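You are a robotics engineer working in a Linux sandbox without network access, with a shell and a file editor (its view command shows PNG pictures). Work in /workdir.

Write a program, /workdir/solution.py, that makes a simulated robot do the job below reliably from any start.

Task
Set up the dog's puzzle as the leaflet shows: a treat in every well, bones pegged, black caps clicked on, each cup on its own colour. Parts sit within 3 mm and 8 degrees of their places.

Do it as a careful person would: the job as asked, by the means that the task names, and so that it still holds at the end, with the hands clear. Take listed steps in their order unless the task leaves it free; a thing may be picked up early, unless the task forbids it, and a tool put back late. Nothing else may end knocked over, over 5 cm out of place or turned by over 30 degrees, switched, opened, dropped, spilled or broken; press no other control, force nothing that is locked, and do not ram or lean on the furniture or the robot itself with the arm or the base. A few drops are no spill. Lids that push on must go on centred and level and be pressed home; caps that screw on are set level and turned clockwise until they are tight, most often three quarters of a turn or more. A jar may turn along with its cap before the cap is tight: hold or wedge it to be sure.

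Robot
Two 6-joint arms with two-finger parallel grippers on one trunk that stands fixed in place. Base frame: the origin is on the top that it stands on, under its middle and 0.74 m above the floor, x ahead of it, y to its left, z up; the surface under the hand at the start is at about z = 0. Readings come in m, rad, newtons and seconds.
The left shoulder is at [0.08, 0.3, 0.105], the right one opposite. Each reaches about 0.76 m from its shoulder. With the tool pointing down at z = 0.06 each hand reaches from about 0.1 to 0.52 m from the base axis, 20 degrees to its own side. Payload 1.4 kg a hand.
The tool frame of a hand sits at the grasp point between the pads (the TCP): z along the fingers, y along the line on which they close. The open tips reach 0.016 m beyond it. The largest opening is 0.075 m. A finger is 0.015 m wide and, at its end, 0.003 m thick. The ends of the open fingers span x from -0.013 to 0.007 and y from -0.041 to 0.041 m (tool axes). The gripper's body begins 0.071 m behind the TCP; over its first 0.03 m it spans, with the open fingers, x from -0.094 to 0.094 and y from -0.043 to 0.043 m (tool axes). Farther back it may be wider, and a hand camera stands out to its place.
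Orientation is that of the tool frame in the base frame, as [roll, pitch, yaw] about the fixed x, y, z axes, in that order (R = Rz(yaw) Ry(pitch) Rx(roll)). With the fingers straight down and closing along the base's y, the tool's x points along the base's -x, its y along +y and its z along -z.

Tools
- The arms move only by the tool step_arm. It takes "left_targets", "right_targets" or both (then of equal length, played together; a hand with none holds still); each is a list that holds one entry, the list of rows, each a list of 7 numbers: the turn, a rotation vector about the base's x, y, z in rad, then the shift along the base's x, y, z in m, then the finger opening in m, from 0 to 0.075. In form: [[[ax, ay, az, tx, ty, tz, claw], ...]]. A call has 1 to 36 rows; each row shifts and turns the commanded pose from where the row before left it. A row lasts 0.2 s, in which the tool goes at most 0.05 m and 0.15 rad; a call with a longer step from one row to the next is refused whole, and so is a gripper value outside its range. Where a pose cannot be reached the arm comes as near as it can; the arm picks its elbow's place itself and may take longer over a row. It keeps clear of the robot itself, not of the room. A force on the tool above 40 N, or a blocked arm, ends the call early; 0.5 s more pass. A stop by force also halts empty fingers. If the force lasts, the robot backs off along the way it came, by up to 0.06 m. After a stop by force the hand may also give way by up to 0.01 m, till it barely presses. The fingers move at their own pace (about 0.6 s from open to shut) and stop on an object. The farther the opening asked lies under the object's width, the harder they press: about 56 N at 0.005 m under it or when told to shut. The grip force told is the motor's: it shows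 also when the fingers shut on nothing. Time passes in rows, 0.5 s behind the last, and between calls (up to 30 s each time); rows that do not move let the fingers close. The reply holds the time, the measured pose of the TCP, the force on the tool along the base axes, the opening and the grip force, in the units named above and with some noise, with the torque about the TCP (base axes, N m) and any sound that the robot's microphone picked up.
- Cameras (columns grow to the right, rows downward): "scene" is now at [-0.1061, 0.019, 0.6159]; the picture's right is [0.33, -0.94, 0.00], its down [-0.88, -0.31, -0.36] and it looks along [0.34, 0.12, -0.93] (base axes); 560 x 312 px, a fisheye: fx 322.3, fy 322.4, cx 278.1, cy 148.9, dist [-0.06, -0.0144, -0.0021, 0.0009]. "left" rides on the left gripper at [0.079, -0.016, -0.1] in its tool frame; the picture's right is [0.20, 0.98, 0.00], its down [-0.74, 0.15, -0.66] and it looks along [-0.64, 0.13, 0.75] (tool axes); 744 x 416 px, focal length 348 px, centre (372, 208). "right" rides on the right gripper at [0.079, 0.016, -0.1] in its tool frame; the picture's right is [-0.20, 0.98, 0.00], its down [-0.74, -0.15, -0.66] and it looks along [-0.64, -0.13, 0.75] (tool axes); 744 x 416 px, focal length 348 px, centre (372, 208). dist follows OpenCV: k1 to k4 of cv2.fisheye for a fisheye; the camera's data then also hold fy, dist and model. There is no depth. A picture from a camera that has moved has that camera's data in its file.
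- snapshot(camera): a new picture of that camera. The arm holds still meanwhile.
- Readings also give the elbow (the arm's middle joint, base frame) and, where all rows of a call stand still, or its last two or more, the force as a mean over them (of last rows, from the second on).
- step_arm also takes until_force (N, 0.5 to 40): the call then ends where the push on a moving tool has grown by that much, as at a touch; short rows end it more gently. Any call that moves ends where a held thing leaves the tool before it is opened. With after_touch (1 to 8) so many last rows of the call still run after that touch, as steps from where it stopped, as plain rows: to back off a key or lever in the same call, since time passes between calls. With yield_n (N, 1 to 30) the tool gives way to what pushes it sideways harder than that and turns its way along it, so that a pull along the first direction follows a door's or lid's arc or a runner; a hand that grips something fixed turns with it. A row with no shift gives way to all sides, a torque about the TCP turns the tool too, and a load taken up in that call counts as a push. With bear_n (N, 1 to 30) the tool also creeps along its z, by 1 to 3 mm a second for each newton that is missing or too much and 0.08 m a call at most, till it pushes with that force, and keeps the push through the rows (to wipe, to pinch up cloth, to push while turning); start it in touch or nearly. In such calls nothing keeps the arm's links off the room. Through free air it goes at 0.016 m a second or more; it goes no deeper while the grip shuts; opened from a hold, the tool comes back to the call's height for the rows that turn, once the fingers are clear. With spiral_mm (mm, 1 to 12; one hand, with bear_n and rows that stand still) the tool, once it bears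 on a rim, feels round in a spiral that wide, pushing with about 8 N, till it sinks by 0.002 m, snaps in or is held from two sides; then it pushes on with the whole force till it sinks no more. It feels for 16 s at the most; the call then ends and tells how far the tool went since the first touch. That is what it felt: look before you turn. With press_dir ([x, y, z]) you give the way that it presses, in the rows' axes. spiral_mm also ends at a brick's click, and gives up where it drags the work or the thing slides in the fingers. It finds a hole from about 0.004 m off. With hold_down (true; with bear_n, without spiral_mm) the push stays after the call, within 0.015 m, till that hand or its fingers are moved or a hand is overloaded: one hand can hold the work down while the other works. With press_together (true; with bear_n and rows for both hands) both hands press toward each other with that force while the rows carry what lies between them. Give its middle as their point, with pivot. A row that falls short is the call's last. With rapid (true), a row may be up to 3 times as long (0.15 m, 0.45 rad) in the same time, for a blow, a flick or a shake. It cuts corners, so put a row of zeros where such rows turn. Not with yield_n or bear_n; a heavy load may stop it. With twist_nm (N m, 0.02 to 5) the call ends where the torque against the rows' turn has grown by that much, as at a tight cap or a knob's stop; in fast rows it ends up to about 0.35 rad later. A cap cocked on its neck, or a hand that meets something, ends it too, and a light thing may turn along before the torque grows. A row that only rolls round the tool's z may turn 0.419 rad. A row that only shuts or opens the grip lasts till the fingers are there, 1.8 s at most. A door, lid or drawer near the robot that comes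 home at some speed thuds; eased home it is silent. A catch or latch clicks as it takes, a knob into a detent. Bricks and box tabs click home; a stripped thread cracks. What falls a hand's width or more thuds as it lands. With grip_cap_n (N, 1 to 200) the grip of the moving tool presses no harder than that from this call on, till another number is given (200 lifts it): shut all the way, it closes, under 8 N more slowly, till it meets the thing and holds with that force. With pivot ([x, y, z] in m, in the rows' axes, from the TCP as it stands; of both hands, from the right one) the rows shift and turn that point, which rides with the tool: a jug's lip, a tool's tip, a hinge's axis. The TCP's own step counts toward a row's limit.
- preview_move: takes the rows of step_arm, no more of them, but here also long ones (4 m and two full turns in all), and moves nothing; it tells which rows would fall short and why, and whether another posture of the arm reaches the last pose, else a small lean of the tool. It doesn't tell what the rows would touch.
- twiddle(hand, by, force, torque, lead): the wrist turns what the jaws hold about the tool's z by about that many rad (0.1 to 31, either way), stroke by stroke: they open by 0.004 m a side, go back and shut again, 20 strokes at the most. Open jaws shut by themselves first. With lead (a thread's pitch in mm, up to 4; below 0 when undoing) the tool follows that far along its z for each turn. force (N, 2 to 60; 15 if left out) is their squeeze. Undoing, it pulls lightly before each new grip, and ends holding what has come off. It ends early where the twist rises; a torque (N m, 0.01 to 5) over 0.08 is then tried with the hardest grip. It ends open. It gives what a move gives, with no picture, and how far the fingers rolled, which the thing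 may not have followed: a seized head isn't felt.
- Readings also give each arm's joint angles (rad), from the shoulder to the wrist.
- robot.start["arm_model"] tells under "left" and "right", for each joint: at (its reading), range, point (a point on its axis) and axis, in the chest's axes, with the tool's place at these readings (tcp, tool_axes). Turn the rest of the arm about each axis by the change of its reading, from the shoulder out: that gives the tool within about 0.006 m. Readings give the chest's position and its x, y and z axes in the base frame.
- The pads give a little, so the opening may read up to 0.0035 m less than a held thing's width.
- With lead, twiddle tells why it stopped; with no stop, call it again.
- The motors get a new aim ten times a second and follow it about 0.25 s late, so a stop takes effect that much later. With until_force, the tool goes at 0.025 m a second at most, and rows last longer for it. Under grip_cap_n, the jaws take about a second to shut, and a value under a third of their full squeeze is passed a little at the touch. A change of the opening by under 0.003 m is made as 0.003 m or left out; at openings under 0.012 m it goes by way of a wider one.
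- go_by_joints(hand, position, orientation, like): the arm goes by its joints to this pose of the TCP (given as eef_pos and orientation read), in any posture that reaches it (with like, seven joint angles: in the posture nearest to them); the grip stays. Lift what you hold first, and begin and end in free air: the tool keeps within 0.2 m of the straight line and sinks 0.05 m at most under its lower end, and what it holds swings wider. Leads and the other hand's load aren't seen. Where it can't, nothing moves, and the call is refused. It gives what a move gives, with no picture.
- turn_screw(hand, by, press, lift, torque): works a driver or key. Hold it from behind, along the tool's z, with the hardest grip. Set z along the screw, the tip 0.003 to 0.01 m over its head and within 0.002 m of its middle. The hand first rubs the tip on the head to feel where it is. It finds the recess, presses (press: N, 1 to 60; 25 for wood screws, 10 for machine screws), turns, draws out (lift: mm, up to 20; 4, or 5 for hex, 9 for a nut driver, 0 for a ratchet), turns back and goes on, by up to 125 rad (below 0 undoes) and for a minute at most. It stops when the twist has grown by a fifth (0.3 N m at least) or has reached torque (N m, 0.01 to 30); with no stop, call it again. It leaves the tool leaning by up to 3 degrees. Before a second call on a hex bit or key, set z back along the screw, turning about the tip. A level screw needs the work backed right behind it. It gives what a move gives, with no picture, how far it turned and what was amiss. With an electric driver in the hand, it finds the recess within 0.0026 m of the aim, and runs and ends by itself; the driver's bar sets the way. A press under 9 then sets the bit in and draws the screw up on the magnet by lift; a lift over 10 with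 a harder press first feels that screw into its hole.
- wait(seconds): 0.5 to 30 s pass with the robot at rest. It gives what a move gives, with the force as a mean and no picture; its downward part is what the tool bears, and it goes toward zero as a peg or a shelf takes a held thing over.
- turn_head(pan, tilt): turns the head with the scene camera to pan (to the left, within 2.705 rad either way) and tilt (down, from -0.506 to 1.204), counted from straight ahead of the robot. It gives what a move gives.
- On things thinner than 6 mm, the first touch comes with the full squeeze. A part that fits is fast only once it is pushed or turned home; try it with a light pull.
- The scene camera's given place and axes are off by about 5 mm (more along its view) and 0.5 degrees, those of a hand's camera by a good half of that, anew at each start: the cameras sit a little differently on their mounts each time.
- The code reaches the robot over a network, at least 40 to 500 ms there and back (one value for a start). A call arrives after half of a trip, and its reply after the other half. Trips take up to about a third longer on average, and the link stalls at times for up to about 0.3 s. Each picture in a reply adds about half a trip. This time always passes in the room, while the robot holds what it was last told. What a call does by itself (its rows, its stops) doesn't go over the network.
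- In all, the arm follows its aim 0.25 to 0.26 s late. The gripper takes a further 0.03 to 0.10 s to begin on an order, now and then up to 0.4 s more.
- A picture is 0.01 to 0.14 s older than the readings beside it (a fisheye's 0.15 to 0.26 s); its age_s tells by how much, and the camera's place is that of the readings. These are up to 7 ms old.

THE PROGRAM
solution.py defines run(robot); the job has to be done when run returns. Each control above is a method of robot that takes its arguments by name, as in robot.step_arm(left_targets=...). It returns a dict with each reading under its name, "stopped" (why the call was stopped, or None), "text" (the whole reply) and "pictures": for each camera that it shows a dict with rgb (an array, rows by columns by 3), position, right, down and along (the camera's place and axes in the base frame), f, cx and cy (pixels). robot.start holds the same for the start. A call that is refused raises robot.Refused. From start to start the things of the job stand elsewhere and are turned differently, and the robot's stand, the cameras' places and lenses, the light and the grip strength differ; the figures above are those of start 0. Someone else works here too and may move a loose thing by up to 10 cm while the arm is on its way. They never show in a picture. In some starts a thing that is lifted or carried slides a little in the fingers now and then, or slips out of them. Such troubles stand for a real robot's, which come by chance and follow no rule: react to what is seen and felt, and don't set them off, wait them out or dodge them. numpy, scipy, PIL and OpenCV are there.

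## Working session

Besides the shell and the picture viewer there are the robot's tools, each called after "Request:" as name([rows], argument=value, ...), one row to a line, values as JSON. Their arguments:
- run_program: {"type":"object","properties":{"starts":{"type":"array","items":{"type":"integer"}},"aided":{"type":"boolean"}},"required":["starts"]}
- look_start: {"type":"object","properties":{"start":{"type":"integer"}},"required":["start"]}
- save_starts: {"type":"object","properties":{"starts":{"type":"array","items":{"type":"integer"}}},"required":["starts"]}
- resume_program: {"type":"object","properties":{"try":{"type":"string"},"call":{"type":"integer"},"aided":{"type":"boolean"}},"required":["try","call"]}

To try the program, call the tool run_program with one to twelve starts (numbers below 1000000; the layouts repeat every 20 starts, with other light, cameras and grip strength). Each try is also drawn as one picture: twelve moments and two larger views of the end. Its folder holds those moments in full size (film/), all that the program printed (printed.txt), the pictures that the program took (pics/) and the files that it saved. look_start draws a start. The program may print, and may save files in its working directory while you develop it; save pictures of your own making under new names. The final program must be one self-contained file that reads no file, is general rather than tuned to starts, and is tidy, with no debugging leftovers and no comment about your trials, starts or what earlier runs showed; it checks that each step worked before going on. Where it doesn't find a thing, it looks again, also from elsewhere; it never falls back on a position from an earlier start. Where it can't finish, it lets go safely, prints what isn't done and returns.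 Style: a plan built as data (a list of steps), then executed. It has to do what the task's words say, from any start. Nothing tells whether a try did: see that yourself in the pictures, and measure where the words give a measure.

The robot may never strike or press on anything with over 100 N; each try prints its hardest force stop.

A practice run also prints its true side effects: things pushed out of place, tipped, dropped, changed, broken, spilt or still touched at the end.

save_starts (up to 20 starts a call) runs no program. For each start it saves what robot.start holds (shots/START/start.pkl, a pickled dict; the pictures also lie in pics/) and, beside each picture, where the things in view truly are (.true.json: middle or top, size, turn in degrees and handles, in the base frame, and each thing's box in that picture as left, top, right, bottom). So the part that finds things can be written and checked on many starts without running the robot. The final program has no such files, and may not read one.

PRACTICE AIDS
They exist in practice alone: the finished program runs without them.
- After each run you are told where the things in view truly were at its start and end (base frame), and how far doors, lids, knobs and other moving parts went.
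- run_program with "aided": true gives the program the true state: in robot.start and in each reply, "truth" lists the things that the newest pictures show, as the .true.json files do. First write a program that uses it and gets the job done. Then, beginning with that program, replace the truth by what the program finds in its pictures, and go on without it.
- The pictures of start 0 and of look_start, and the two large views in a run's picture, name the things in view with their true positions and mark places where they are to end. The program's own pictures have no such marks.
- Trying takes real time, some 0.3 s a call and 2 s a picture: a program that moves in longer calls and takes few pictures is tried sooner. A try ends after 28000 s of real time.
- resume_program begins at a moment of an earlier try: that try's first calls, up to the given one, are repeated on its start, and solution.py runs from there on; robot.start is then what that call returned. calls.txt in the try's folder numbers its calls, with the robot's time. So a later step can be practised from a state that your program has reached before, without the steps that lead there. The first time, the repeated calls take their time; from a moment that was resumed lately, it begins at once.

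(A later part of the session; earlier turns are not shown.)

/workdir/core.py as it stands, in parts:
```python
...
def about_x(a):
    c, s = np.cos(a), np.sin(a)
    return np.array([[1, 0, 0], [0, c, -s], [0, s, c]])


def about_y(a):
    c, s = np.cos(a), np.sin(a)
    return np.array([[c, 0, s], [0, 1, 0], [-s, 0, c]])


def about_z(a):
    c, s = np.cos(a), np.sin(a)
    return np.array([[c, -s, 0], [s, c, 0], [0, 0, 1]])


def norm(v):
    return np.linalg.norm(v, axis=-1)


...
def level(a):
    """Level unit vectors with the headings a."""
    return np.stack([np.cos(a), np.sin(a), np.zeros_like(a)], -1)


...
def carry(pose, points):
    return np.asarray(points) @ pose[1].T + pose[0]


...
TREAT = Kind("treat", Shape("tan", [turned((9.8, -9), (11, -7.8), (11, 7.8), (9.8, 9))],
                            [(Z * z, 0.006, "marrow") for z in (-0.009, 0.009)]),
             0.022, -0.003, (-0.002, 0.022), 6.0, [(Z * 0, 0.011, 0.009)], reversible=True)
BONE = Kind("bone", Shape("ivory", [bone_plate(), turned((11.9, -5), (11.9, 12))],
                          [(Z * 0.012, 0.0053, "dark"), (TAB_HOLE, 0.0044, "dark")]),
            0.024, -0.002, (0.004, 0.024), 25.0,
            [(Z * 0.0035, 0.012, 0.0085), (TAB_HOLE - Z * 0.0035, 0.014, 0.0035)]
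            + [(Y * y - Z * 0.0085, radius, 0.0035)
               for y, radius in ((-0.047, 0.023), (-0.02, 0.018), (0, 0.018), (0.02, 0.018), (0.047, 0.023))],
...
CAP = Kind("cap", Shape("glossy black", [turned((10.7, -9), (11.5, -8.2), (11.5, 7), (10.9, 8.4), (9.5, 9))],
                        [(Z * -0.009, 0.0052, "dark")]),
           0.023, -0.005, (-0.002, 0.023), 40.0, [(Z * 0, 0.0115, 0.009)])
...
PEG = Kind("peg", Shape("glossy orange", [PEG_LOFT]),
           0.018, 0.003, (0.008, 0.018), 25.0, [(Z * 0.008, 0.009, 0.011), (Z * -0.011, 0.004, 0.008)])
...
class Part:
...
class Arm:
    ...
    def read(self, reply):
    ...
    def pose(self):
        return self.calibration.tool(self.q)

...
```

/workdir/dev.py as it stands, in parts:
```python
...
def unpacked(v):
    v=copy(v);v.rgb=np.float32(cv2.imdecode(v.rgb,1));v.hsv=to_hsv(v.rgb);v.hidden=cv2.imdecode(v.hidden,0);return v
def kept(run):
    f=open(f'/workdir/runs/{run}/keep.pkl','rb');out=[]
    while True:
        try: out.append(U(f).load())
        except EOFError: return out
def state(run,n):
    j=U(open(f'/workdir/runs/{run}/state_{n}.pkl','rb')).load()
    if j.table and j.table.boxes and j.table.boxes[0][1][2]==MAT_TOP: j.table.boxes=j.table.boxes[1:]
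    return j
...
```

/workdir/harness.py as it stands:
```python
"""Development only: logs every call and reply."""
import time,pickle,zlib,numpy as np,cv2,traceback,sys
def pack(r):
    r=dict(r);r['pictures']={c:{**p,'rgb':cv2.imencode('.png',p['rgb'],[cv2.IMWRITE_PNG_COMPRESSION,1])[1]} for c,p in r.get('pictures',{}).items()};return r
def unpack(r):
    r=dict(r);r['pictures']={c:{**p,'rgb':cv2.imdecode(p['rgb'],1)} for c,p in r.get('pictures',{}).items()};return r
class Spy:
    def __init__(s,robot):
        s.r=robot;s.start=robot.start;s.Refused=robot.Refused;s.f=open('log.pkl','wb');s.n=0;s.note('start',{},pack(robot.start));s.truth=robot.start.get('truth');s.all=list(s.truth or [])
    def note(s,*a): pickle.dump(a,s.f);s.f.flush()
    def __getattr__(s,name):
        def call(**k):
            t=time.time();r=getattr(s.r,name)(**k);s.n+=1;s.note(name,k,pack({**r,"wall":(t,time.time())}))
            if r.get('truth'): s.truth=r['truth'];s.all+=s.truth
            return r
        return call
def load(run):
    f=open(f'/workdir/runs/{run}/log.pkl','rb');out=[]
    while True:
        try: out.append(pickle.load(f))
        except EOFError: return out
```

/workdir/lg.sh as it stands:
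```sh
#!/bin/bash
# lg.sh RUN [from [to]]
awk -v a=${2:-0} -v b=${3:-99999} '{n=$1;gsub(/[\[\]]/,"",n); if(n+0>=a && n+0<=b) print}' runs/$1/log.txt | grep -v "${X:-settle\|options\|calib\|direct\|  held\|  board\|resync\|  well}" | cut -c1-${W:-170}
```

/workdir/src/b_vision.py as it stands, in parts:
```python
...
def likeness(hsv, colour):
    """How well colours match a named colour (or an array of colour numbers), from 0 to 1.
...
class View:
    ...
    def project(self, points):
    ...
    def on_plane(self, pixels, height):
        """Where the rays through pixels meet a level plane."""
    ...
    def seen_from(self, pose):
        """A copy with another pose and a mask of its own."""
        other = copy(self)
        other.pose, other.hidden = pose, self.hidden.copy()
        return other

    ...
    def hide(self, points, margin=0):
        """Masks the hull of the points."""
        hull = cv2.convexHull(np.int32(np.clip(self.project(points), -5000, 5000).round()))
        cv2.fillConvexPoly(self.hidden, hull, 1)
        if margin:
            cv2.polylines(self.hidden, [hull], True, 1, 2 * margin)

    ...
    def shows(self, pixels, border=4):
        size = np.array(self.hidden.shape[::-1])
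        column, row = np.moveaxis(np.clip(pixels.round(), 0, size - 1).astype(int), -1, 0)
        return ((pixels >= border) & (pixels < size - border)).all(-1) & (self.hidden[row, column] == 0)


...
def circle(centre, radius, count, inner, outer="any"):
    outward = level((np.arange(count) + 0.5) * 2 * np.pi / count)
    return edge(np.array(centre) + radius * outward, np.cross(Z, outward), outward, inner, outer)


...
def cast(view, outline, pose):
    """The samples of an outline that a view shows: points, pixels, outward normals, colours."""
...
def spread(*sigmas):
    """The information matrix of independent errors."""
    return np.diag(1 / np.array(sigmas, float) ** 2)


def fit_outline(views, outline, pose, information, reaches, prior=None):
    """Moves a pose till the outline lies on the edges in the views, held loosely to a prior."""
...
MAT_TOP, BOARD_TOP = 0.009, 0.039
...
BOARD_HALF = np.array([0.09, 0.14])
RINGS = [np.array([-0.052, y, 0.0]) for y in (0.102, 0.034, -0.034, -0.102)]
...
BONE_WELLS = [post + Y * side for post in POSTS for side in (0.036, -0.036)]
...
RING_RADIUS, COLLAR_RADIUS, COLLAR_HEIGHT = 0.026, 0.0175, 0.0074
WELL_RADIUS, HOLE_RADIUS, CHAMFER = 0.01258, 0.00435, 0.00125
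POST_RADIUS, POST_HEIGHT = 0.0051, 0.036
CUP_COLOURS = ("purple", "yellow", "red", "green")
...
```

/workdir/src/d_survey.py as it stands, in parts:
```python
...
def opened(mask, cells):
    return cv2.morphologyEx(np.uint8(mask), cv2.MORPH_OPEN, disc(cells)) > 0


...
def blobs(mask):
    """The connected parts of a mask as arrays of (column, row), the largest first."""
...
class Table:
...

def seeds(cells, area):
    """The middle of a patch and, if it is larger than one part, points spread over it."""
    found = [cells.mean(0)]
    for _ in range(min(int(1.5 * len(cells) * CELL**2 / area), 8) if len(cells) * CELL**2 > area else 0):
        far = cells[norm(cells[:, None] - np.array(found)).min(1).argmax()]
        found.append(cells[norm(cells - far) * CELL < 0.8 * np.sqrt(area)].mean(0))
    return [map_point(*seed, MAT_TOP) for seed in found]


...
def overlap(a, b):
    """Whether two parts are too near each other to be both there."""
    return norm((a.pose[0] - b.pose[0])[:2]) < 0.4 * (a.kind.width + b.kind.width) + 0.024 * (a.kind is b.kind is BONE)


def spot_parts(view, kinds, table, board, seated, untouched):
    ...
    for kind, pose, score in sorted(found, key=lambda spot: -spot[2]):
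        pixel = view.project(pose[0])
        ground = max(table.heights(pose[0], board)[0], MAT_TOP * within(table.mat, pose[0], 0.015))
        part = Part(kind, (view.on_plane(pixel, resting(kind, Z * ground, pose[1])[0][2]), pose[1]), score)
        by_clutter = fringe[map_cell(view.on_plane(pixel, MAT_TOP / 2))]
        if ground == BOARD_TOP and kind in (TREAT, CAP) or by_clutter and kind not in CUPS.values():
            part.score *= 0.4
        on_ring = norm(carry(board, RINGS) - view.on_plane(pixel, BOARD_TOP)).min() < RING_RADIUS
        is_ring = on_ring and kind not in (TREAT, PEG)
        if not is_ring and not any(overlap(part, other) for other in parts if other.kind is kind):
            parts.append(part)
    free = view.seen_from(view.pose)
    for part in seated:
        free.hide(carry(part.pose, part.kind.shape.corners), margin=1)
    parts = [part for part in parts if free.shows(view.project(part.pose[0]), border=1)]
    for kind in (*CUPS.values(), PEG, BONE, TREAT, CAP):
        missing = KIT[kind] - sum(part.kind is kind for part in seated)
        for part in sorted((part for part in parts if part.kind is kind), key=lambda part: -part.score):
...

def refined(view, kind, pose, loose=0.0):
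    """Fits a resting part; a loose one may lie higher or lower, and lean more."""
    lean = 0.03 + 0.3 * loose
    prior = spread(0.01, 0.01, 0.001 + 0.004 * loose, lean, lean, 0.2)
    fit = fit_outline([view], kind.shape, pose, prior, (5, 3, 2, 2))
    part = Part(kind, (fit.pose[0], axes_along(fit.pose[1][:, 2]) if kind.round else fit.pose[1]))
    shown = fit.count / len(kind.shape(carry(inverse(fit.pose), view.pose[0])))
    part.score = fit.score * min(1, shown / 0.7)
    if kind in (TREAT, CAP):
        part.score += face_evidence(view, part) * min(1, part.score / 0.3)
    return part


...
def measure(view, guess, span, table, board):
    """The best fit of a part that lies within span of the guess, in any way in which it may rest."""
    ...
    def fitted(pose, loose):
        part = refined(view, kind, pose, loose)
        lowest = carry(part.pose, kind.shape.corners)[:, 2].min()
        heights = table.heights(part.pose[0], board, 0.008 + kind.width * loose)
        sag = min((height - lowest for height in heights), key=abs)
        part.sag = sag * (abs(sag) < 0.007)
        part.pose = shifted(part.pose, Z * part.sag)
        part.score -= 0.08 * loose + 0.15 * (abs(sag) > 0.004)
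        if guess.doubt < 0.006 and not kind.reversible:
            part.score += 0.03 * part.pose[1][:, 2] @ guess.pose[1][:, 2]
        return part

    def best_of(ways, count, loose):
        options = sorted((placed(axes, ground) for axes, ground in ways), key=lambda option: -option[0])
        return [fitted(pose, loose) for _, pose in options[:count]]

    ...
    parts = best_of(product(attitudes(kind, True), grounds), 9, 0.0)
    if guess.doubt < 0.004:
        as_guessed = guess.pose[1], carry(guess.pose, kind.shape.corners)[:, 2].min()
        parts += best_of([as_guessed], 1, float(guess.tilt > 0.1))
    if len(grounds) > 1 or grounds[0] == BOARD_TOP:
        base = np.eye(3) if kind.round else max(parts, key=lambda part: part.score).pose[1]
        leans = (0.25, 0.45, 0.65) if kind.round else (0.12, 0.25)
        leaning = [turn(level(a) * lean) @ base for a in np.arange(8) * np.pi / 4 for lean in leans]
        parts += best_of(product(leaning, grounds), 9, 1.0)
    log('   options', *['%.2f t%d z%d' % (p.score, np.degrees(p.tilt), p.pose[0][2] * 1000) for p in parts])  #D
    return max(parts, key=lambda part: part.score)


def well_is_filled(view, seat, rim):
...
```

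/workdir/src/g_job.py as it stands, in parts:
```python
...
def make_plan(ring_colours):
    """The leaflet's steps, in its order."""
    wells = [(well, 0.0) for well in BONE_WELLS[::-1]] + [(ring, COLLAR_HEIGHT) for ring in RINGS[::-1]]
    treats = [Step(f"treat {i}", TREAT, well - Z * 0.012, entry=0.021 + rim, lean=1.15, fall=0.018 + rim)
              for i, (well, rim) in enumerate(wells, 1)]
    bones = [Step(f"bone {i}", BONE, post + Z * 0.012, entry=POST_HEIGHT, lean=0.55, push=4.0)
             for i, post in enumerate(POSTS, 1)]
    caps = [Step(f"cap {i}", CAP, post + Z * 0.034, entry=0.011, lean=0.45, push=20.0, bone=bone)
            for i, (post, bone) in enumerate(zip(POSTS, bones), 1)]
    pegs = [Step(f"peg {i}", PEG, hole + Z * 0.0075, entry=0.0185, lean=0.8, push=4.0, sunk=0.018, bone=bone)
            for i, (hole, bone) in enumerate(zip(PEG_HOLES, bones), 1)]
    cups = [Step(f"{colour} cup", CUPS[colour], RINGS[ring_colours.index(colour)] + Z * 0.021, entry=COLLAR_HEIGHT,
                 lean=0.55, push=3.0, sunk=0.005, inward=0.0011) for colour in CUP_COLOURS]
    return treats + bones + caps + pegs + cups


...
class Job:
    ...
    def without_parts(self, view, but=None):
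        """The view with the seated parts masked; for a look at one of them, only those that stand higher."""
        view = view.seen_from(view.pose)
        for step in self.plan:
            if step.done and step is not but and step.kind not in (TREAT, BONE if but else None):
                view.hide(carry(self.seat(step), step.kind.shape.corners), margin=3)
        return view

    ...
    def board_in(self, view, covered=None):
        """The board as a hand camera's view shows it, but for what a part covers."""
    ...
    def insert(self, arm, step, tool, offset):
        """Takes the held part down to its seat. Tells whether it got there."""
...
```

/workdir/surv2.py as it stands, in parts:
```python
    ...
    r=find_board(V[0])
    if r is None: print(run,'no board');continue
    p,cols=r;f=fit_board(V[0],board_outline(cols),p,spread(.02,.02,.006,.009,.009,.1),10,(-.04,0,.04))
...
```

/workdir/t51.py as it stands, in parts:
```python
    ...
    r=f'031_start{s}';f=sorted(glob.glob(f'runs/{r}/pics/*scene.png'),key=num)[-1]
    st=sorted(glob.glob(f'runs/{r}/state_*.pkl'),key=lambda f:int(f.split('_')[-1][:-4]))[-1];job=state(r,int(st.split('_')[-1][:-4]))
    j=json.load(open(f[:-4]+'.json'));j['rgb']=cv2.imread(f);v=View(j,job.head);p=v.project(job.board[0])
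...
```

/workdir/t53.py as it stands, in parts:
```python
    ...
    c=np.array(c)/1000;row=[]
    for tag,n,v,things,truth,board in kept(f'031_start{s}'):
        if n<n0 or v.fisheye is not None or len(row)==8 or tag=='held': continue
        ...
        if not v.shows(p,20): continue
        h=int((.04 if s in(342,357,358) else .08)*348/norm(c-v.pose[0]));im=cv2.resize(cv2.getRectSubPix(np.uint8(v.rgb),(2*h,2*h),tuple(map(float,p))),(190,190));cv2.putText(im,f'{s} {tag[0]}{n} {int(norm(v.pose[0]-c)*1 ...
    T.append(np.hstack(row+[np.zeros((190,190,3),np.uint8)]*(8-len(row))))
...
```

View /workdir/v/a.png

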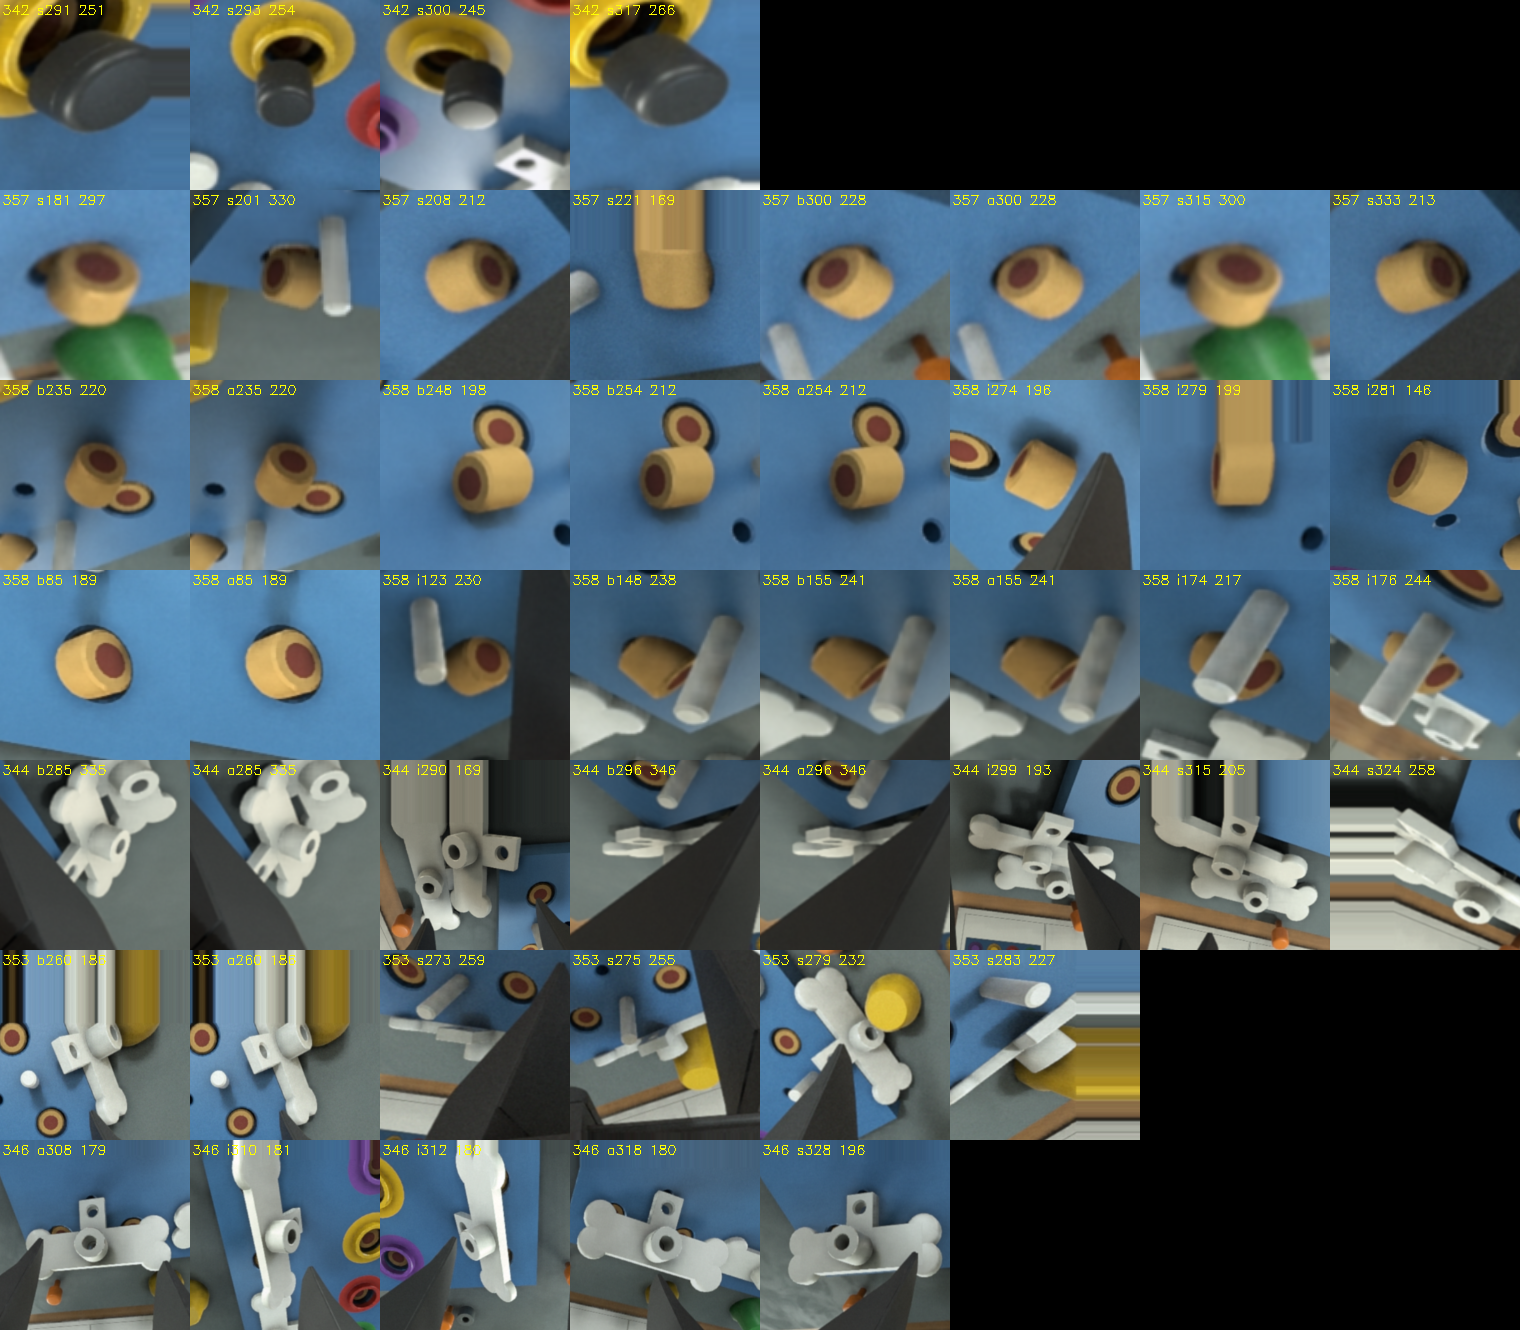

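View /workdir/v/wells28.png

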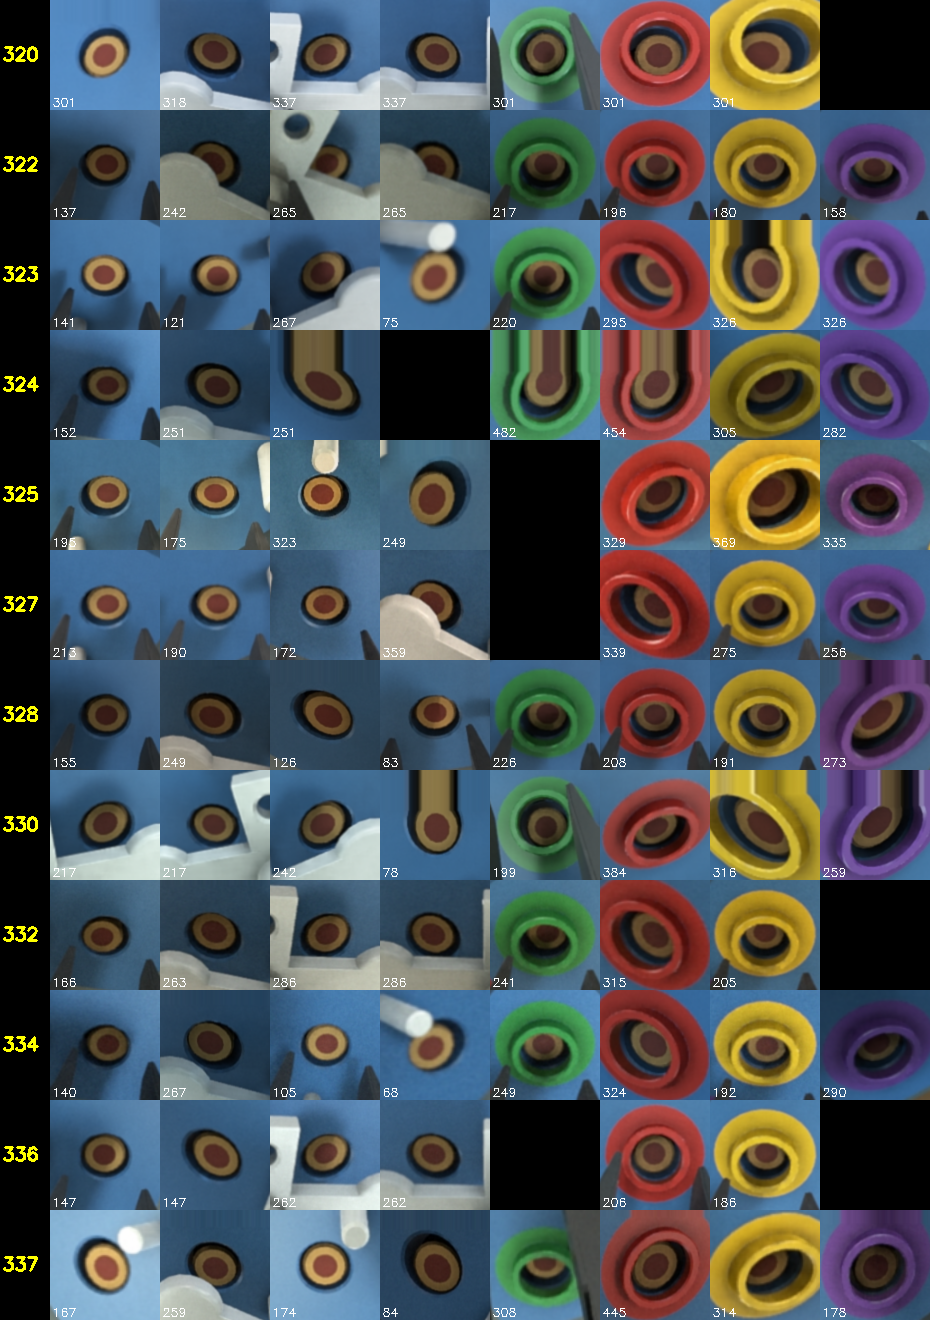

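```bash
cd /workdir; cat ed.py; rm -rf /tmp/src_run30; cp -r src /tmp/src_run30; cat > /tmp/e1.py <<'E'
import sys;sys.path.insert(0,'/workdir')
from ed import *
import re
p='/workdir/src/d_survey.py';s=open(p).read()
def rep(a,b):
    global s
    assert s.count(a)==1,(a,s.count(a));s=s.replace(a,b)
rep('''def seeds(cells, area):''','''def tumbled(kind):
    """Attitudes of a part that rests on an edge, on a fitting or on another part."""
    if kind.round:
        return [np.eye(3)] + [about_z(a) @ about_y(tilt) for tilt in np.arange(1, 5 if kind.reversible else 8) * np.pi / 8
                              for a in np.arange(12) * np.pi / 6]
    leans = [about_y(a) for a in (-0.85, -0.45, 0, 0.45, 0.85)] + [about_x(a) for a in (-0.3, 0.3)]
    return [about_z(a) @ lean for a in np.arange(24) * np.pi / 12 for lean in leans]


def seeds(cells, area):''')
rep('''        is_ring = on_ring and kind not in (TREAT, PEG)
        if not is_ring and not any(overlap(part, other) for other in parts if other.kind is kind):''',
'''        if (kind is PEG or not on_ring) and not any(overlap(part, other) for other in parts if other.kind is kind):''')
rep('''def refined(view, kind, pose, loose=0.0):
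    """Fits a resting part; a loose one may lie higher or lower, and lean more."""
    lean = 0.03 + 0.3 * loose
    prior = spread(0.01, 0.01, 0.001 + 0.004 * loose, lean, lean, 0.2)
    fit = fit_outline([view], kind.shape, pose, prior, (5, 3, 2, 2))''','''def spot_strays(view, kind, board):
    """Patches of a treat's or a cap's colour on the board, but for what shows in the wells. The largest comes first."""
    free, top = view.seen_from(view.pose), view.seen_from(view.pose)
    for well, rim in WELLS:
        free.hide(carry(board, well + Z * rim + (WELL_RADIUS + 0.001) * level(np.arange(24) * np.pi / 12)), margin=1)
    top.hide(carry(board, list(product(*np.outer(BOARD_HALF, (-1, 1)), [0]))))
    colour, least = ("black", 1e-4) if kind is CAP else ("biscuit", 1.5e-5)
    for pixels in blobs(opened((likeness(view.hsv, colour) > 0.5) & (top.hidden > free.hidden), 3)):
        point = view.on_plane(pixels.mean(0), BOARD_TOP + kind.half)
        if len(pixels) * (norm(point - view.pose[0]) / view.focal[0]) ** 2 > least:
            yield Part(kind, (point, np.eye(3)), 0.4)


def refined(view, kind, pose, loose=0.0):
    """Fits a resting part; the looser it is, the more it may lean and lie higher or lower."""
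    lean = 0.03 + 0.3 * loose
    prior = spread(0.01, 0.01, 0.001 + 0.004 * loose, lean, lean, 0.2)
    fit = fit_outline([view], kind.shape, pose, prior, (12, 8, 8, 5) * (loose > 1) + (5, 3, 2, 2))''')
rep('''        part.score -= 0.08 * loose + 0.15 * (abs(sag) > 0.004)
''','''        part.score -= 0.18 if loose > 1 else 0.08 * loose + 0.15 * (abs(sag) > 0.004)
        if part.pose[0][2] < min(heights) - 0.003 or lowest > max(heights) + 0.025:
            part.score -= 0.3
''')
rep('''        parts += best_of(product(leaning, grounds), 9, 1.0)
''','''        parts += best_of(product(leaning, grounds), 9, 1.0)
    if max(part.score for part in parts) < 0.6 and (grounds[0] == BOARD_TOP or kind is BONE):
        pixels *= 1 + (kind is BONE)
        parts += best_of(product(tumbled(kind), grounds[:2]), 14, 3.0)
''')
open(p,'w').write(s)
p='/workdir/src/b_vision.py';s=open(p).read()
rep('''POST_RADIUS, POST_HEIGHT''','''WELLS = [(well, 0.0) for well in BONE_WELLS[::-1]] + [(ring, COLLAR_HEIGHT) for ring in RINGS[::-1]]   # with their rims
POST_RADIUS, POST_HEIGHT''')
open(p,'w').write(s)
p='/workdir/src/g_job.py';s=open(p).read()
rep('''    wells = [(well, 0.0) for well in BONE_WELLS[::-1]] + [(ring, COLLAR_HEIGHT) for ring in RINGS[::-1]]
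''','')
rep('enumerate(wells, 1)','enumerate(WELLS, 1)')
open(p,'w').write(s)
E
python3 /tmp/e1.py; ./build.sh
cat > t54.py <<'E'
"""tumbled parts: fits from the kept views of the drop test"""
from dev import *
import glob,core
rng=np.random.default_rng(0);T=[]
def last_state(r):
    st=sorted(glob.glob(f'runs/{r}/state_*.pkl'),key=lambda f:int(f.split('_')[-1][:-4]))[-1];return state(r,int(st.split('_')[-1][:-4]))
for s,n0,c,kind,tilt in ((342,276,(265,-60,56),CAP,0),(357,160,(308,126,47),TREAT,90),(358,229,(326,43,50),TREAT,90),(358,80,(358,-34,40),TREAT,66),(344,283,(416,-126,40),BONE,34),(353,256,(359,-344,41),BONE,54),(346,303,(341,201,72),BONE,47)):
    if len(sys.argv)>1 and kind.name not in sys.argv[1:]: continue
    c=np.array(c)/1000;row=[];r=f'031_start{s}';job=last_state(r);seen=set()
    for tag,n,v,things,truth,board in kept(r):
        if n<n0 or v.fisheye is not None or len(row)==8 or tag=='held' or n in seen: continue
        if norm(v.pose[0]-c)>.33 or (c-v.pose[0])@v.pose[1][:,2]<.05: continue
        v=unpacked(v);p=v.project(c)
        if not v.shows(p,30): continue
        seen.add(n);t=time.process_time()
        if kind is BONE: guesses=[Part(kind,(c+level(rng.uniform(0,7))*.02,np.eye(3)))]
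        else:
            try: b=job.board_in(v)
            except Trouble: print('no board');continue
            guesses=list(spot_strays(job.without_parts(v),kind,b));print('   spots',[np.int32((g.pose[0]-c)*1000).tolist() for g in guesses])
            guesses=[g for g in guesses if norm((g.pose[0]-c)[:2])<.025][:1]
        h=int((.04 if kind is not BONE else .08)*348/norm(c-v.pose[0]));im=cv2.resize(cv2.getRectSubPix(np.uint8(v.rgb),(2*h,2*h),tuple(map(float,p))),(190,190))
        for g in guesses:
            f=measure(v,g,.015,job.table,job.board)
            print(s,n,'%.2f'%f.score,(f.pose[0]-c)*1000,'tilt %d/%d'%(np.degrees(f.tilt),tilt),'%.1fs'%(time.process_time()-t),flush=True)
            for q in cast(v,kind.shape,f.pose)[1]: cv2.circle(im,tuple(np.int32((q-p+h)*95/h).tolist()),0,(255,0,255),-1)
            cv2.putText(im,'%.2f'%f.score,(2,184),0,.5,(255,255,0),1)
        cv2.putText(im,f'{s} {tag[0]}{n} {int(norm(v.pose[0]-c)*1000)}',(2,14),0,.45,(255,255,0),1);row.append(im)
    T.append(np.hstack(row+[np.zeros((190,190,3),np.uint8)]*(8-len(row))))
cv2.imwrite('v/a.png' if kind is not BONE else 'v/b.png',np.vstack(T)[...,::-1])
E
(python3 t54.py bone > /tmp/b.txt 2>&1 &) ; python3 t54.py cap treat; sleep 60; cat /tmp/b.txt
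```

```text
def sub(f,a,b,n=1):
    f='/workdir/src/'+f if '/' not in f else f
    s=open(f).read();assert a in s,(f,a);open(f,'w').write(s.replace(a,b,n))
def between(f,a,b,new):
    f='/workdir/src/'+f if '/' not in f else f
    s=open(f).read();i=s.index(a);j=s.index(b,i+1) if b else len(s);open(f,'w').write(s[:i]+new+s[j:])
   spots [[2, 8, -8]]
342 291 0.48 [-4.3 -2.8  0.7] tilt 2/0 0.9s
   spots [[9, 8, -7]]
342 293 0.71 [ 5.   5.4 -7.9] tilt 0/0 0.4s
   spots [[6, -6, -8]]
342 300 0.36 [-3.5  3.6 -3.9] tilt 107/0 1.1s
   spots [[5, 9, -8]]
342 317 0.39 [-5.  -1.  -7.6] tilt 2/0 1.0s
   spots [[5, 0, 0]]
357 181 0.96 [-4.9 -2.   3. ] tilt 89/90 0.3s
   spots [[-8, 4, 1]]
357 208 0.97 [1.7 3.3 3.1] tilt 89/90 0.5s
   spots [[2, -5, 1]]
357 221 0.51 [-3.1  3.8  3.3] tilt 87/90 1.4s
   spots [[6, -3, 0]]
357 300 1.03 [-4.1  1.1  3. ] tilt 90/90 0.4s
   spots [[7, 0, 0]]
357 315 1.02 [-3.7 -1.6  3.1] tilt 89/90 0.3s
   spots [[-8, 3, 1]]
357 333 0.93 [1.4 2.9 3.1] tilt 88/90 0.5s
   spots [[1, -3, -2], [-51, -2, -2], [-57, -15, -2], [35, -80, -2]]
358 235 1.10 [0.4 0.2 0. ] tilt 90/90 0.4s
   spots [[2, -9, -2], [36, -88, -2]]
358 248 1.06 [-0.2 -5.5  0. ] tilt 90/90 0.5s
   spots [[2, -7, -2], [38, -86, -2]]
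358 254 1.04 [ 0.4 -3.8  0. ] tilt 90/90 0.5s
   spots [[2, 1, -2], [-91, -16, -2], [38, -76, -2], [-53, -20, -2], [-67, 6, -2]]
358 274 0.95 [ 1.4 -0.2  0. ] tilt 90/90 0.5s
   spots [[0, -4, -2], [24, -80, -2]]
358 281 1.14 [-0.4 -1.9  0. ] tilt 90/90 0.6s
   spots [[1, -2, -1]]
358 294 1.14 [-0.2  0.8  0. ] tilt 90/90 0.3s
   spots [[3, -1, -2]]
358 313 0.94 [ 1.9 -0.7  0. ] tilt 89/90 0.5s
   spots [[1, -3, -1], [38, -84, -2]]
358 315 0.97 [-0.1 -1.6  0. ] tilt 90/90 0.6s
   spots []
   spots [[26, 71, 8], [-7, -2, 7]]
358 123 0.73 [ 0.2 -0.7 -0.9] tilt 116/66 1.1s
   spots [[-1, -2, 8]]
358 148 0.40 [  2.1 -13.6  -9. ] tilt 69/66 1.0s
   spots [[-1, -2, 8]]
358 155 0.39 [-13.2  19.3  12.1] tilt 37/66 1.0s
   spots [[8, 0, 8], [-9, 4, 8]]
358 174 0.20 [ 0.6  2.2 -0.6] tilt 115/66 1.2s
   spots [[-9, 19, 8]]
358 176 0.04 [ 1.2 43.7 10. ] tilt 90/66 1.1s
   spots [[-120, 59, 7], [10, -6, 7], [-111, 83, 7]]
358 187 0.53 [-1.3 -4.8  4.9] tilt 66/66 1.0s
   spots [[-120, 53, 7], [-125, 70, 7], [-119, 80, 7], [10, -7, 7]]
358 195 0.75 [-0.3 -4.6  3.6] tilt 63/66 1.1s
344 290 0.52 [  0.   -2.3 -14.4] tilt 145/34 11.2s
344 299 0.40 [ 6.4 -3.3 -6. ] tilt 33/34 12.2s
344 315 0.44 [ 42.4  28.3 -18.6] tilt 0/34 5.6s
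344 324 0.38 [ 5.8  0.7 -5.9] tilt 33/34 5.2s
344 326 0.46 [ 4.4  1.6 -5.3] tilt 33/34 5.1s
344 353 0.38 [ 5.4 -4.  -6.1] tilt 33/34 5.4s
353 260 0.25 [ 5.6  1.  -7.8] tilt 53/54 11.5s
353 273 0.18 [ 40.4 -24.2 -19.6] tilt 178/54 10.4s
353 275 0.18 [ 15.6 -39.2 -19.4] tilt 177/54 10.1s
```

```bash
cd /workdir; sleep 45; cat /tmp/b.txt; python3 - <<'E'
import cv2,numpy as np
cv2.imwrite('v/c.png',np.vstack([cv2.imread('v/a.png'),cv2.imread('v/b.png')]))
E
ls -la v/b.png
```

```text
344 290 0.52 [  0.   -2.3 -14.4] tilt 145/34 11.2s
344 299 0.40 [ 6.4 -3.3 -6. ] tilt 33/34 12.2s
344 315 0.44 [ 42.4  28.3 -18.6] tilt 0/34 5.6s
344 324 0.38 [ 5.8  0.7 -5.9] tilt 33/34 5.2s
344 326 0.46 [ 4.4  1.6 -5.3] tilt 33/34 5.1s
344 353 0.38 [ 5.4 -4.  -6.1] tilt 33/34 5.4s
353 260 0.25 [ 5.6  1.  -7.8] tilt 53/54 11.5s
353 273 0.18 [ 40.4 -24.2 -19.6] tilt 178/54 10.4s
353 275 0.18 [ 15.6 -39.2 -19.4] tilt 177/54 10.1s
353 279 0.44 [ 8.5  0.7 -7. ] tilt 53/54 5.5s
353 283 0.31 [ 2.9 -1.3 -3.3] tilt 50/54 5.4s
346 308 0.51 [ 5.1 -2.6  6.7] tilt 46/47 6.1s
346 310 0.35 [ 5.7 -2.3  6.6] tilt 46/47 6.2s
346 312 0.40 [ 6.1 -1.2  6.8] tilt 46/47 6.2s
346 318 0.47 [ 5.3 -3.   6.9] tilt 47/47 6.6s
346 328 0.45 [5.8 0.2 6.7] tilt 46/47 6.6s
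-rw-r--r-- 1 agent agent 824863 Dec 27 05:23 v/b.png
```

View /workdir/v/c.png

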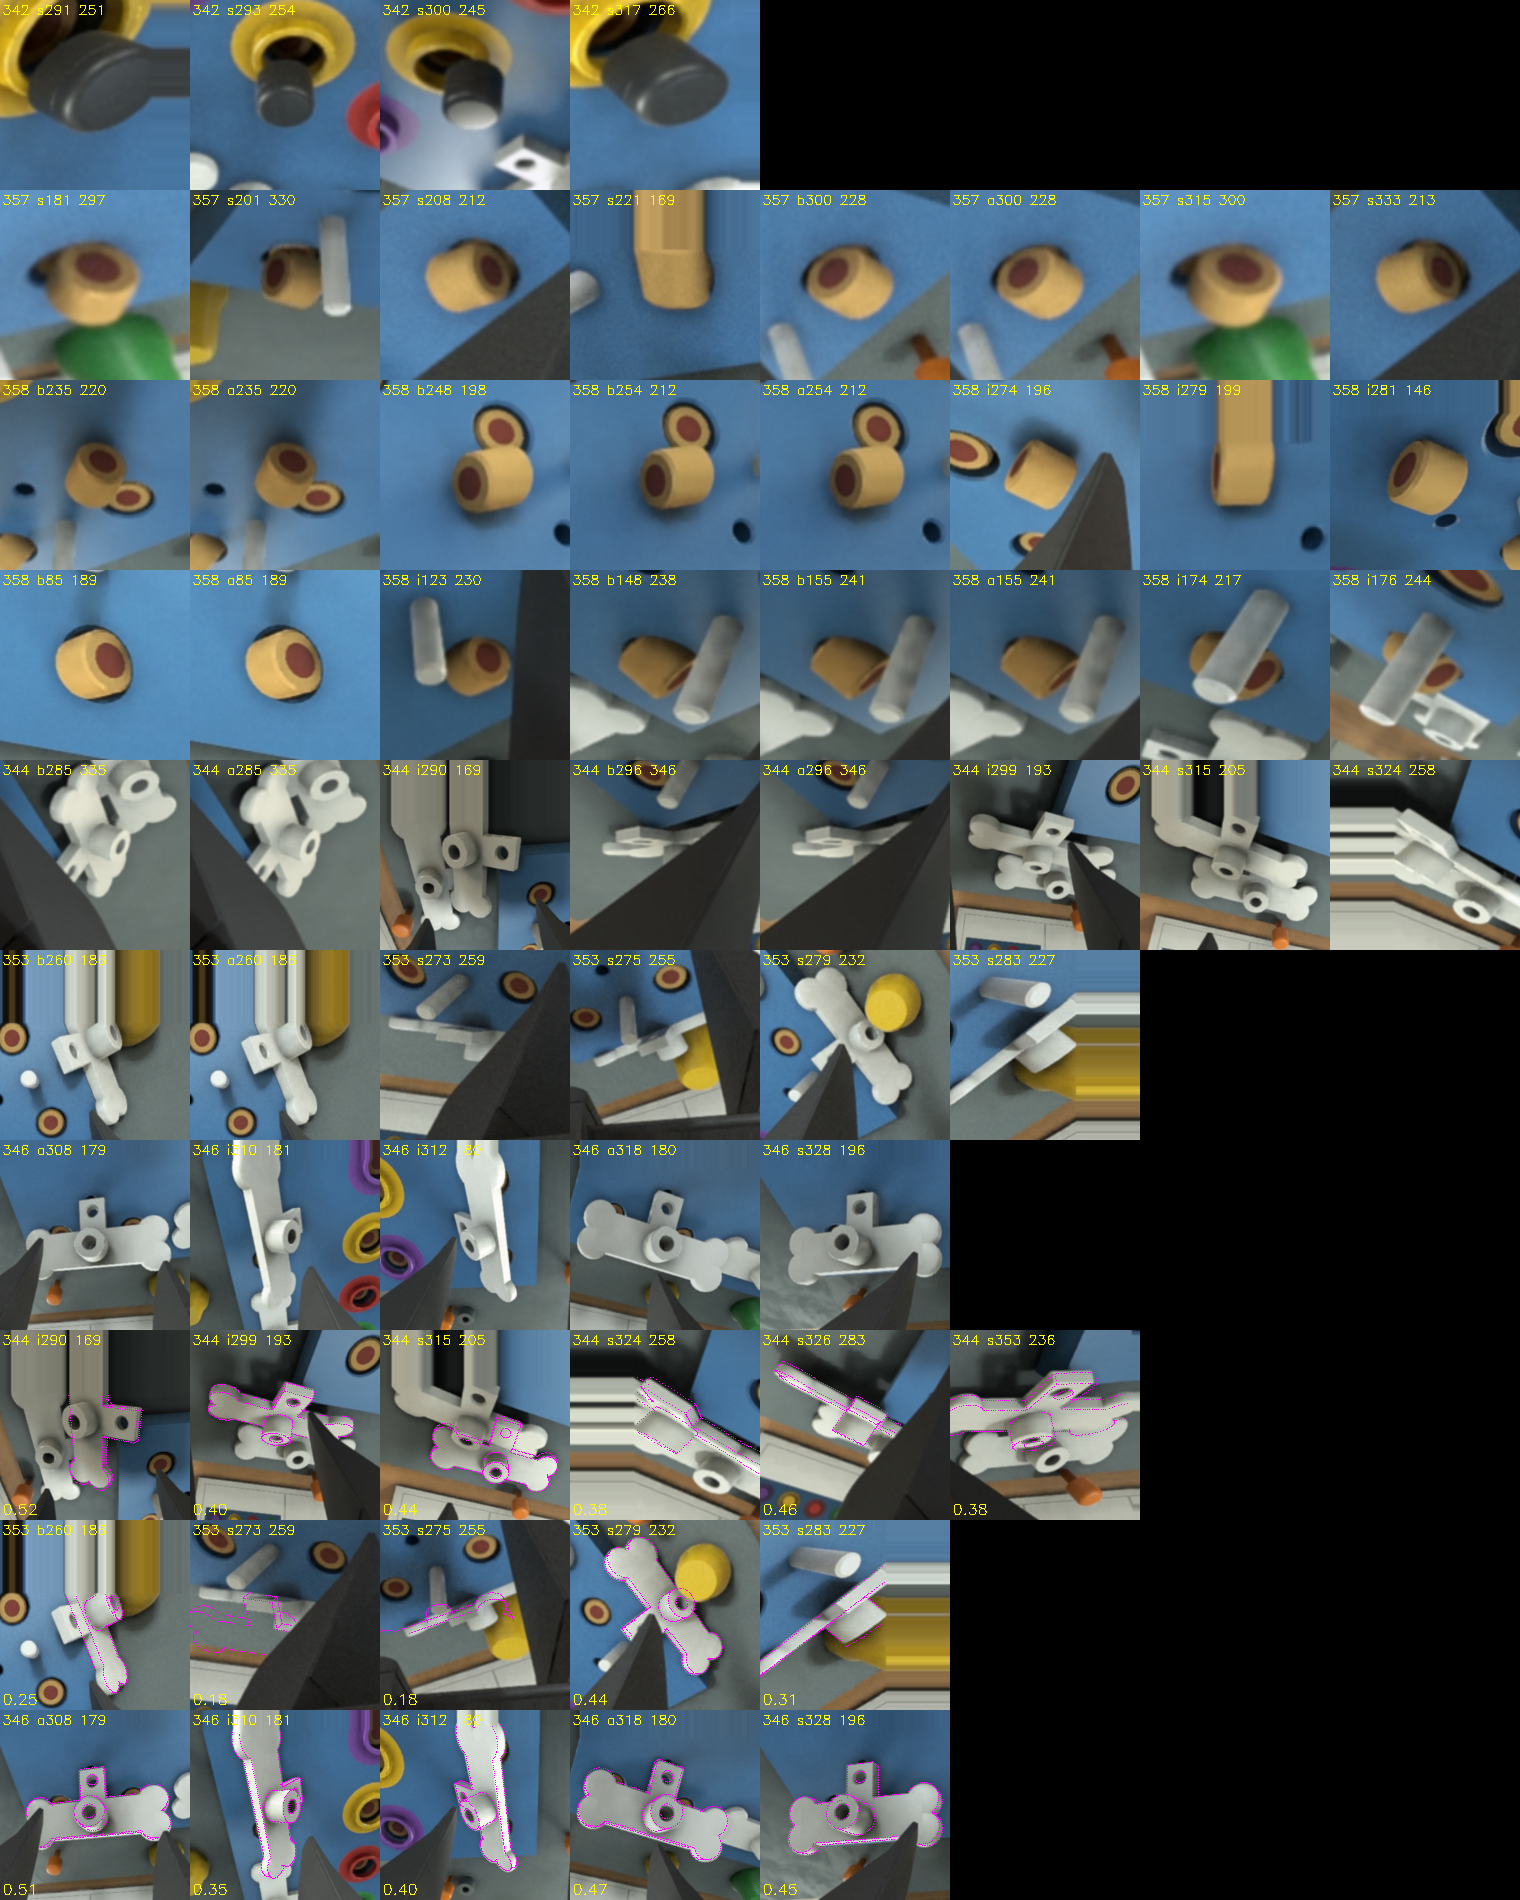

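```bash
cd /workdir; X="settle\|calib" ./lg.sh 031_start353 231 250; echo; X="settle\|calib" ./lg.sh 031_start350 279 304;  cat > t55.py <<'E'
from dev import *
from hv import draw
r=sys.argv[1];ns=list(map(int,sys.argv[2:]));T=[]
for tag,n,v,things,truth,board in kept(r):
    if n in ns and tag in('inspect','survey','held','after'):
        v=unpacked(v);im=cv2.resize(np.uint8(v.rgb),(744,416));k=744/v.rgb.shape[1]
        for t in things[:1] if tag!='survey' else [t for t in things if t.score>.4]:
            for q in cast(v,t.kind.shape,t.pose)[1]: cv2.circle(im,tuple(np.int32((q+.5)*k).tolist()),0,(255,0,255),-1)
        cv2.putText(im,f'{tag} {n}',(2,14),0,.5,(255,255,0),1);T.append(im)
while len(T)%2: T.append(0*T[0])
cv2.imwrite('v/a.png',np.vstack([np.hstack(T[i:i+2]) for i in range(0,len(T),2)])[...,::-1])
E
python3 t55.py 031_start353 234 237 240 246
```

```text
[231]   board 0.76 196 [ 0.1  1.6 -0.5] [ 0.6 -0.   0.2]
[231]   seated bone 1 0.60 530 [-0.3 -0.2  1.8] [ 0.1 -0.3  0.2]
[231]     truth-found [-0.  -2.1 -1.9] tilt 0 yaw -0.4
[232] == bone 2 cpu 58
[232]   way inf after 0 []
[232]   way inf after 0 []
[234]    options 0.79 t178 z12 0.59 t0 z21 0.29 t171 z13 0.63 t178 z12 0.19 t2 z13 0.02 t3 z12 0.56 t0 z21 -0.02 t1 z12 -0.01 t0 z12 0.72 t179 z12 0.72 t179 z12 0.72 t179
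[234]    options 0.75 t0 z21 0.71 t1 z22 0.79 t178 z12 0.38 t172 z13 0.63 t178 z12 0.19 t0 z12 0.26 t1 z21 0.61 t0 z21 0.26 t1 z22 0.72 t179 z12 0.72 t179 z12 0.72 t179 z
[234]     truth-found [-0.2 -1.1  8.8] tilt 0 yaw -0.4
[234]   seen bone 0.79 [ 446.2 -619.2   12.2] tilt 178 moved [ 15.3 -13.3  -8.8]
[234]   way inf after 0 []
[234]   way inf after 0 []
[234]   way inf after 0 []
[234]   way inf after 0 []
[234] !! bone 2: no arm can move the bone
[237]  board again 0.66 [-0.   0.1  0. ] [0.  0.  0.1]
[237] == bone 2 cpu 69
[237]   way inf after 0 []
[237]   way inf after 0 []
[240]    options 0.17 t179 z12 0.13 t179 z12 0.14 t2 z13 0.15 t176 z12 0.10 t0 z12 0.16 t0 z12 0.11 t179 z12 0.09 t1 z13 0.10 t1 z13
[240]    options 0.14 t179 z12 0.18 t0 z12 0.13 t1 z13 0.14 t177 z12 0.14 t178 z12 0.13 t178 z12 0.12 t179 z12 0.15 t5 z14 0.13 t178 z12
[240]     truth-found [ 292.2 -656.9   38.5] tilt 0 yaw 91.9
[240]   seen bone 0.18 [  5.5 434.9  12.5] tilt 0 moved [-16.3  34.3   0.5]
[240] !! bone 2: the bone is not where it was seen
[244]  board again 0.67 [-0.   0.1  0. ] [0.  0.  0.1]
[244] == bone 2 cpu 76
[244]   way inf after 0 []
[244]   way inf after 0 []
[246]    options 0.47 t178 z12 0.05 t1 z11 0.24 t177 z21 -0.01 t1 z11 0.14 t2 z22 0.00 t3 z24 -0.02 t1 z12 0.17 t2 z22 0.12 t1 z22 0.77 t179 z12 0.77 t179 z12 0.77 t179 z
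[246]    options 0.79 t0 z21 0.76 t1 z22 0.75 t179 z12 0.40 t172 z13 0.65 t179 z12 0.23 t1 z22 0.30 t3 z15 0.60 t0 z21 0.18 t1 z12 0.71 t0 z21 0.71 t0 z21 0.71 t0 z21 0.7
[246]     truth-found [ 1.4  1.  -1. ] tilt 0 yaw -0.2
[246]   seen bone 0.79 [ 444.5 -621.2   22. ] tilt 0 moved [ 12.4 -18.5   0.9]
[246]   way 0.33 after 1 [('r', 118, [308, -347])]
[248]    options 0.32 t0 z21 0.40 t3 z15 0.34 t177 z12 0.21 t175 z21 0.23 t0 z21 0.28 t1 z21 0.15 t5 z17 0.27 t2 z22 0.19 t2 z13 0.68 t0 z21 0.60 t0 z21 0.60 t0 z21 0.60 
[248]     truth-found [ 2.  -0.7 -0.7] tilt 0 yaw -0.5
[248]   seen bone 0.68 [ 444.  -619.5   21.7] tilt 0 moved [-0.5  1.7 -0.3]
[248]   way -0.37 after 1 [('r', 118, [308, -347])]
[248]   take right grasp 118 cost -0.37 q [-0.7  0.7  1.   1.1  1.5 -0.2]

[281]    options 0.22 t90 z50 0.26 t89 z50 -0.01 t90 z50 0.24 t90 z50 0.22 t89 z50 -0.02 t90 z50 -0.05 t0 z48 0.35 t18 z50 0.27 t15 z41 0.21 t38 z52 0.40 t8 z34 0.45 t31 
[281]   search treat 0.21 0.45 [ 250.8 -258.2   41.2]
[281]   way inf after 34 []
[281]   way inf after 22 []
[283]    options 0.05 t90 z50 0.21 t0 z48 0.05 t89 z50 0.17 t89 z50 -0.05 t90 z50 -0.03 t90 z50 -0.04 t89 z50 0.05 t9 z49 0.07 t9 z49 0.05 t11 z49 0.07 t10 z49 0.01 t12 z
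[283]    options 0.18 t0 z17 0.04 t90 z50 -0.08 t89 z20 0.21 t0 z48 0.05 t89 z50 -0.10 t90 z19 -0.03 t90 z50 -0.05 t90 z50 -0.05 t89 z50 0.10 t0 z17 0.04 t10 z49 0.09 t3 
[283]     truth-found [ 14.9  -3.9 -21.1] tilt 0
[283]   seen treat 0.21 [ 238.1 -260.1   48.1] tilt 0 moved [-12.7  -1.9   6.9]
[285]    options 0.24 t0 z48 0.05 t89 z50 0.17 t90 z50 0.11 t89 z50 -0.01 t90 z50 -0.06 t90 z50 -0.02 t90 z50 0.21 t11 z49 0.29 t10 z49 0.22 t13 z50 0.22 t12 z49 0.20 t13
[285]    options -0.01 t90 z50 0.25 t0 z48 0.06 t89 z50 0.10 t89 z50 -0.02 t90 z50 -0.05 t90 z50 -0.05 t90 z50 0.26 t9 z49 0.29 t10 z49 0.23 t11 z49 0.24 t13 z50 0.21 t12
[285]     truth-found [ 12.    7.3 -22.6] tilt 0
[285]   seen treat 0.29 [ 241.  -271.3   49.6] tilt 10 moved [ -9.8 -13.1   8.4]
[285] !! treat 8: the treat is not where it was seen
[288]  board again 0.59 [-0.   0.  -0.1] [-0.  0. -0.]
[288] == treat 8 cpu 102
[296]  board again 0.60 [ 0.1 -0.  -0.1] [-0.  0.  0.]
[299]    options -0.12 t90 z50 -0.07 t89 z20 -0.18 t90 z50 0.04 t90 z20 -0.06 t89 z20 -0.06 t90 z20 -0.06 t89 z20 -0.21 t89 z50 -0.19 t89 z50 0.03 t41 z22 -0.27 t14 z52 0
[299]   search treat 0.40 0.04 [369.5 -77.6  20. ]
[299]    options 0.18 t90 z11 -0.00 t91 z20 0.13 t89 z11 0.00 t89 z11 -0.14 t0 z18 0.01 t0 z9 -0.15 t89 z19 -0.01 t90 z20 -0.08 t90 z19 0.03 t41 z22 0.02 t38 z13 -0.08 t2
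[299]   search treat 0.29 0.18 [389.7 171.7  11.1]
[303]    options 0.94 t0 z9 0.46 t1 z18 0.38 t91 z11 0.39 t91 z20 0.35 t88 z20 0.49 t88 z11 0.24 t90 z11 -0.03 t90 z20 0.37 t89 z11 0.80 t0 z9 0.79 t0 z9 0.82 t0 z9 0.84 
[303]   search treat 0.36 0.94 [ 515.  -310.3    9. ]
[303]   way 2.19 after 14 [('r', 41, [254, -127])]
```

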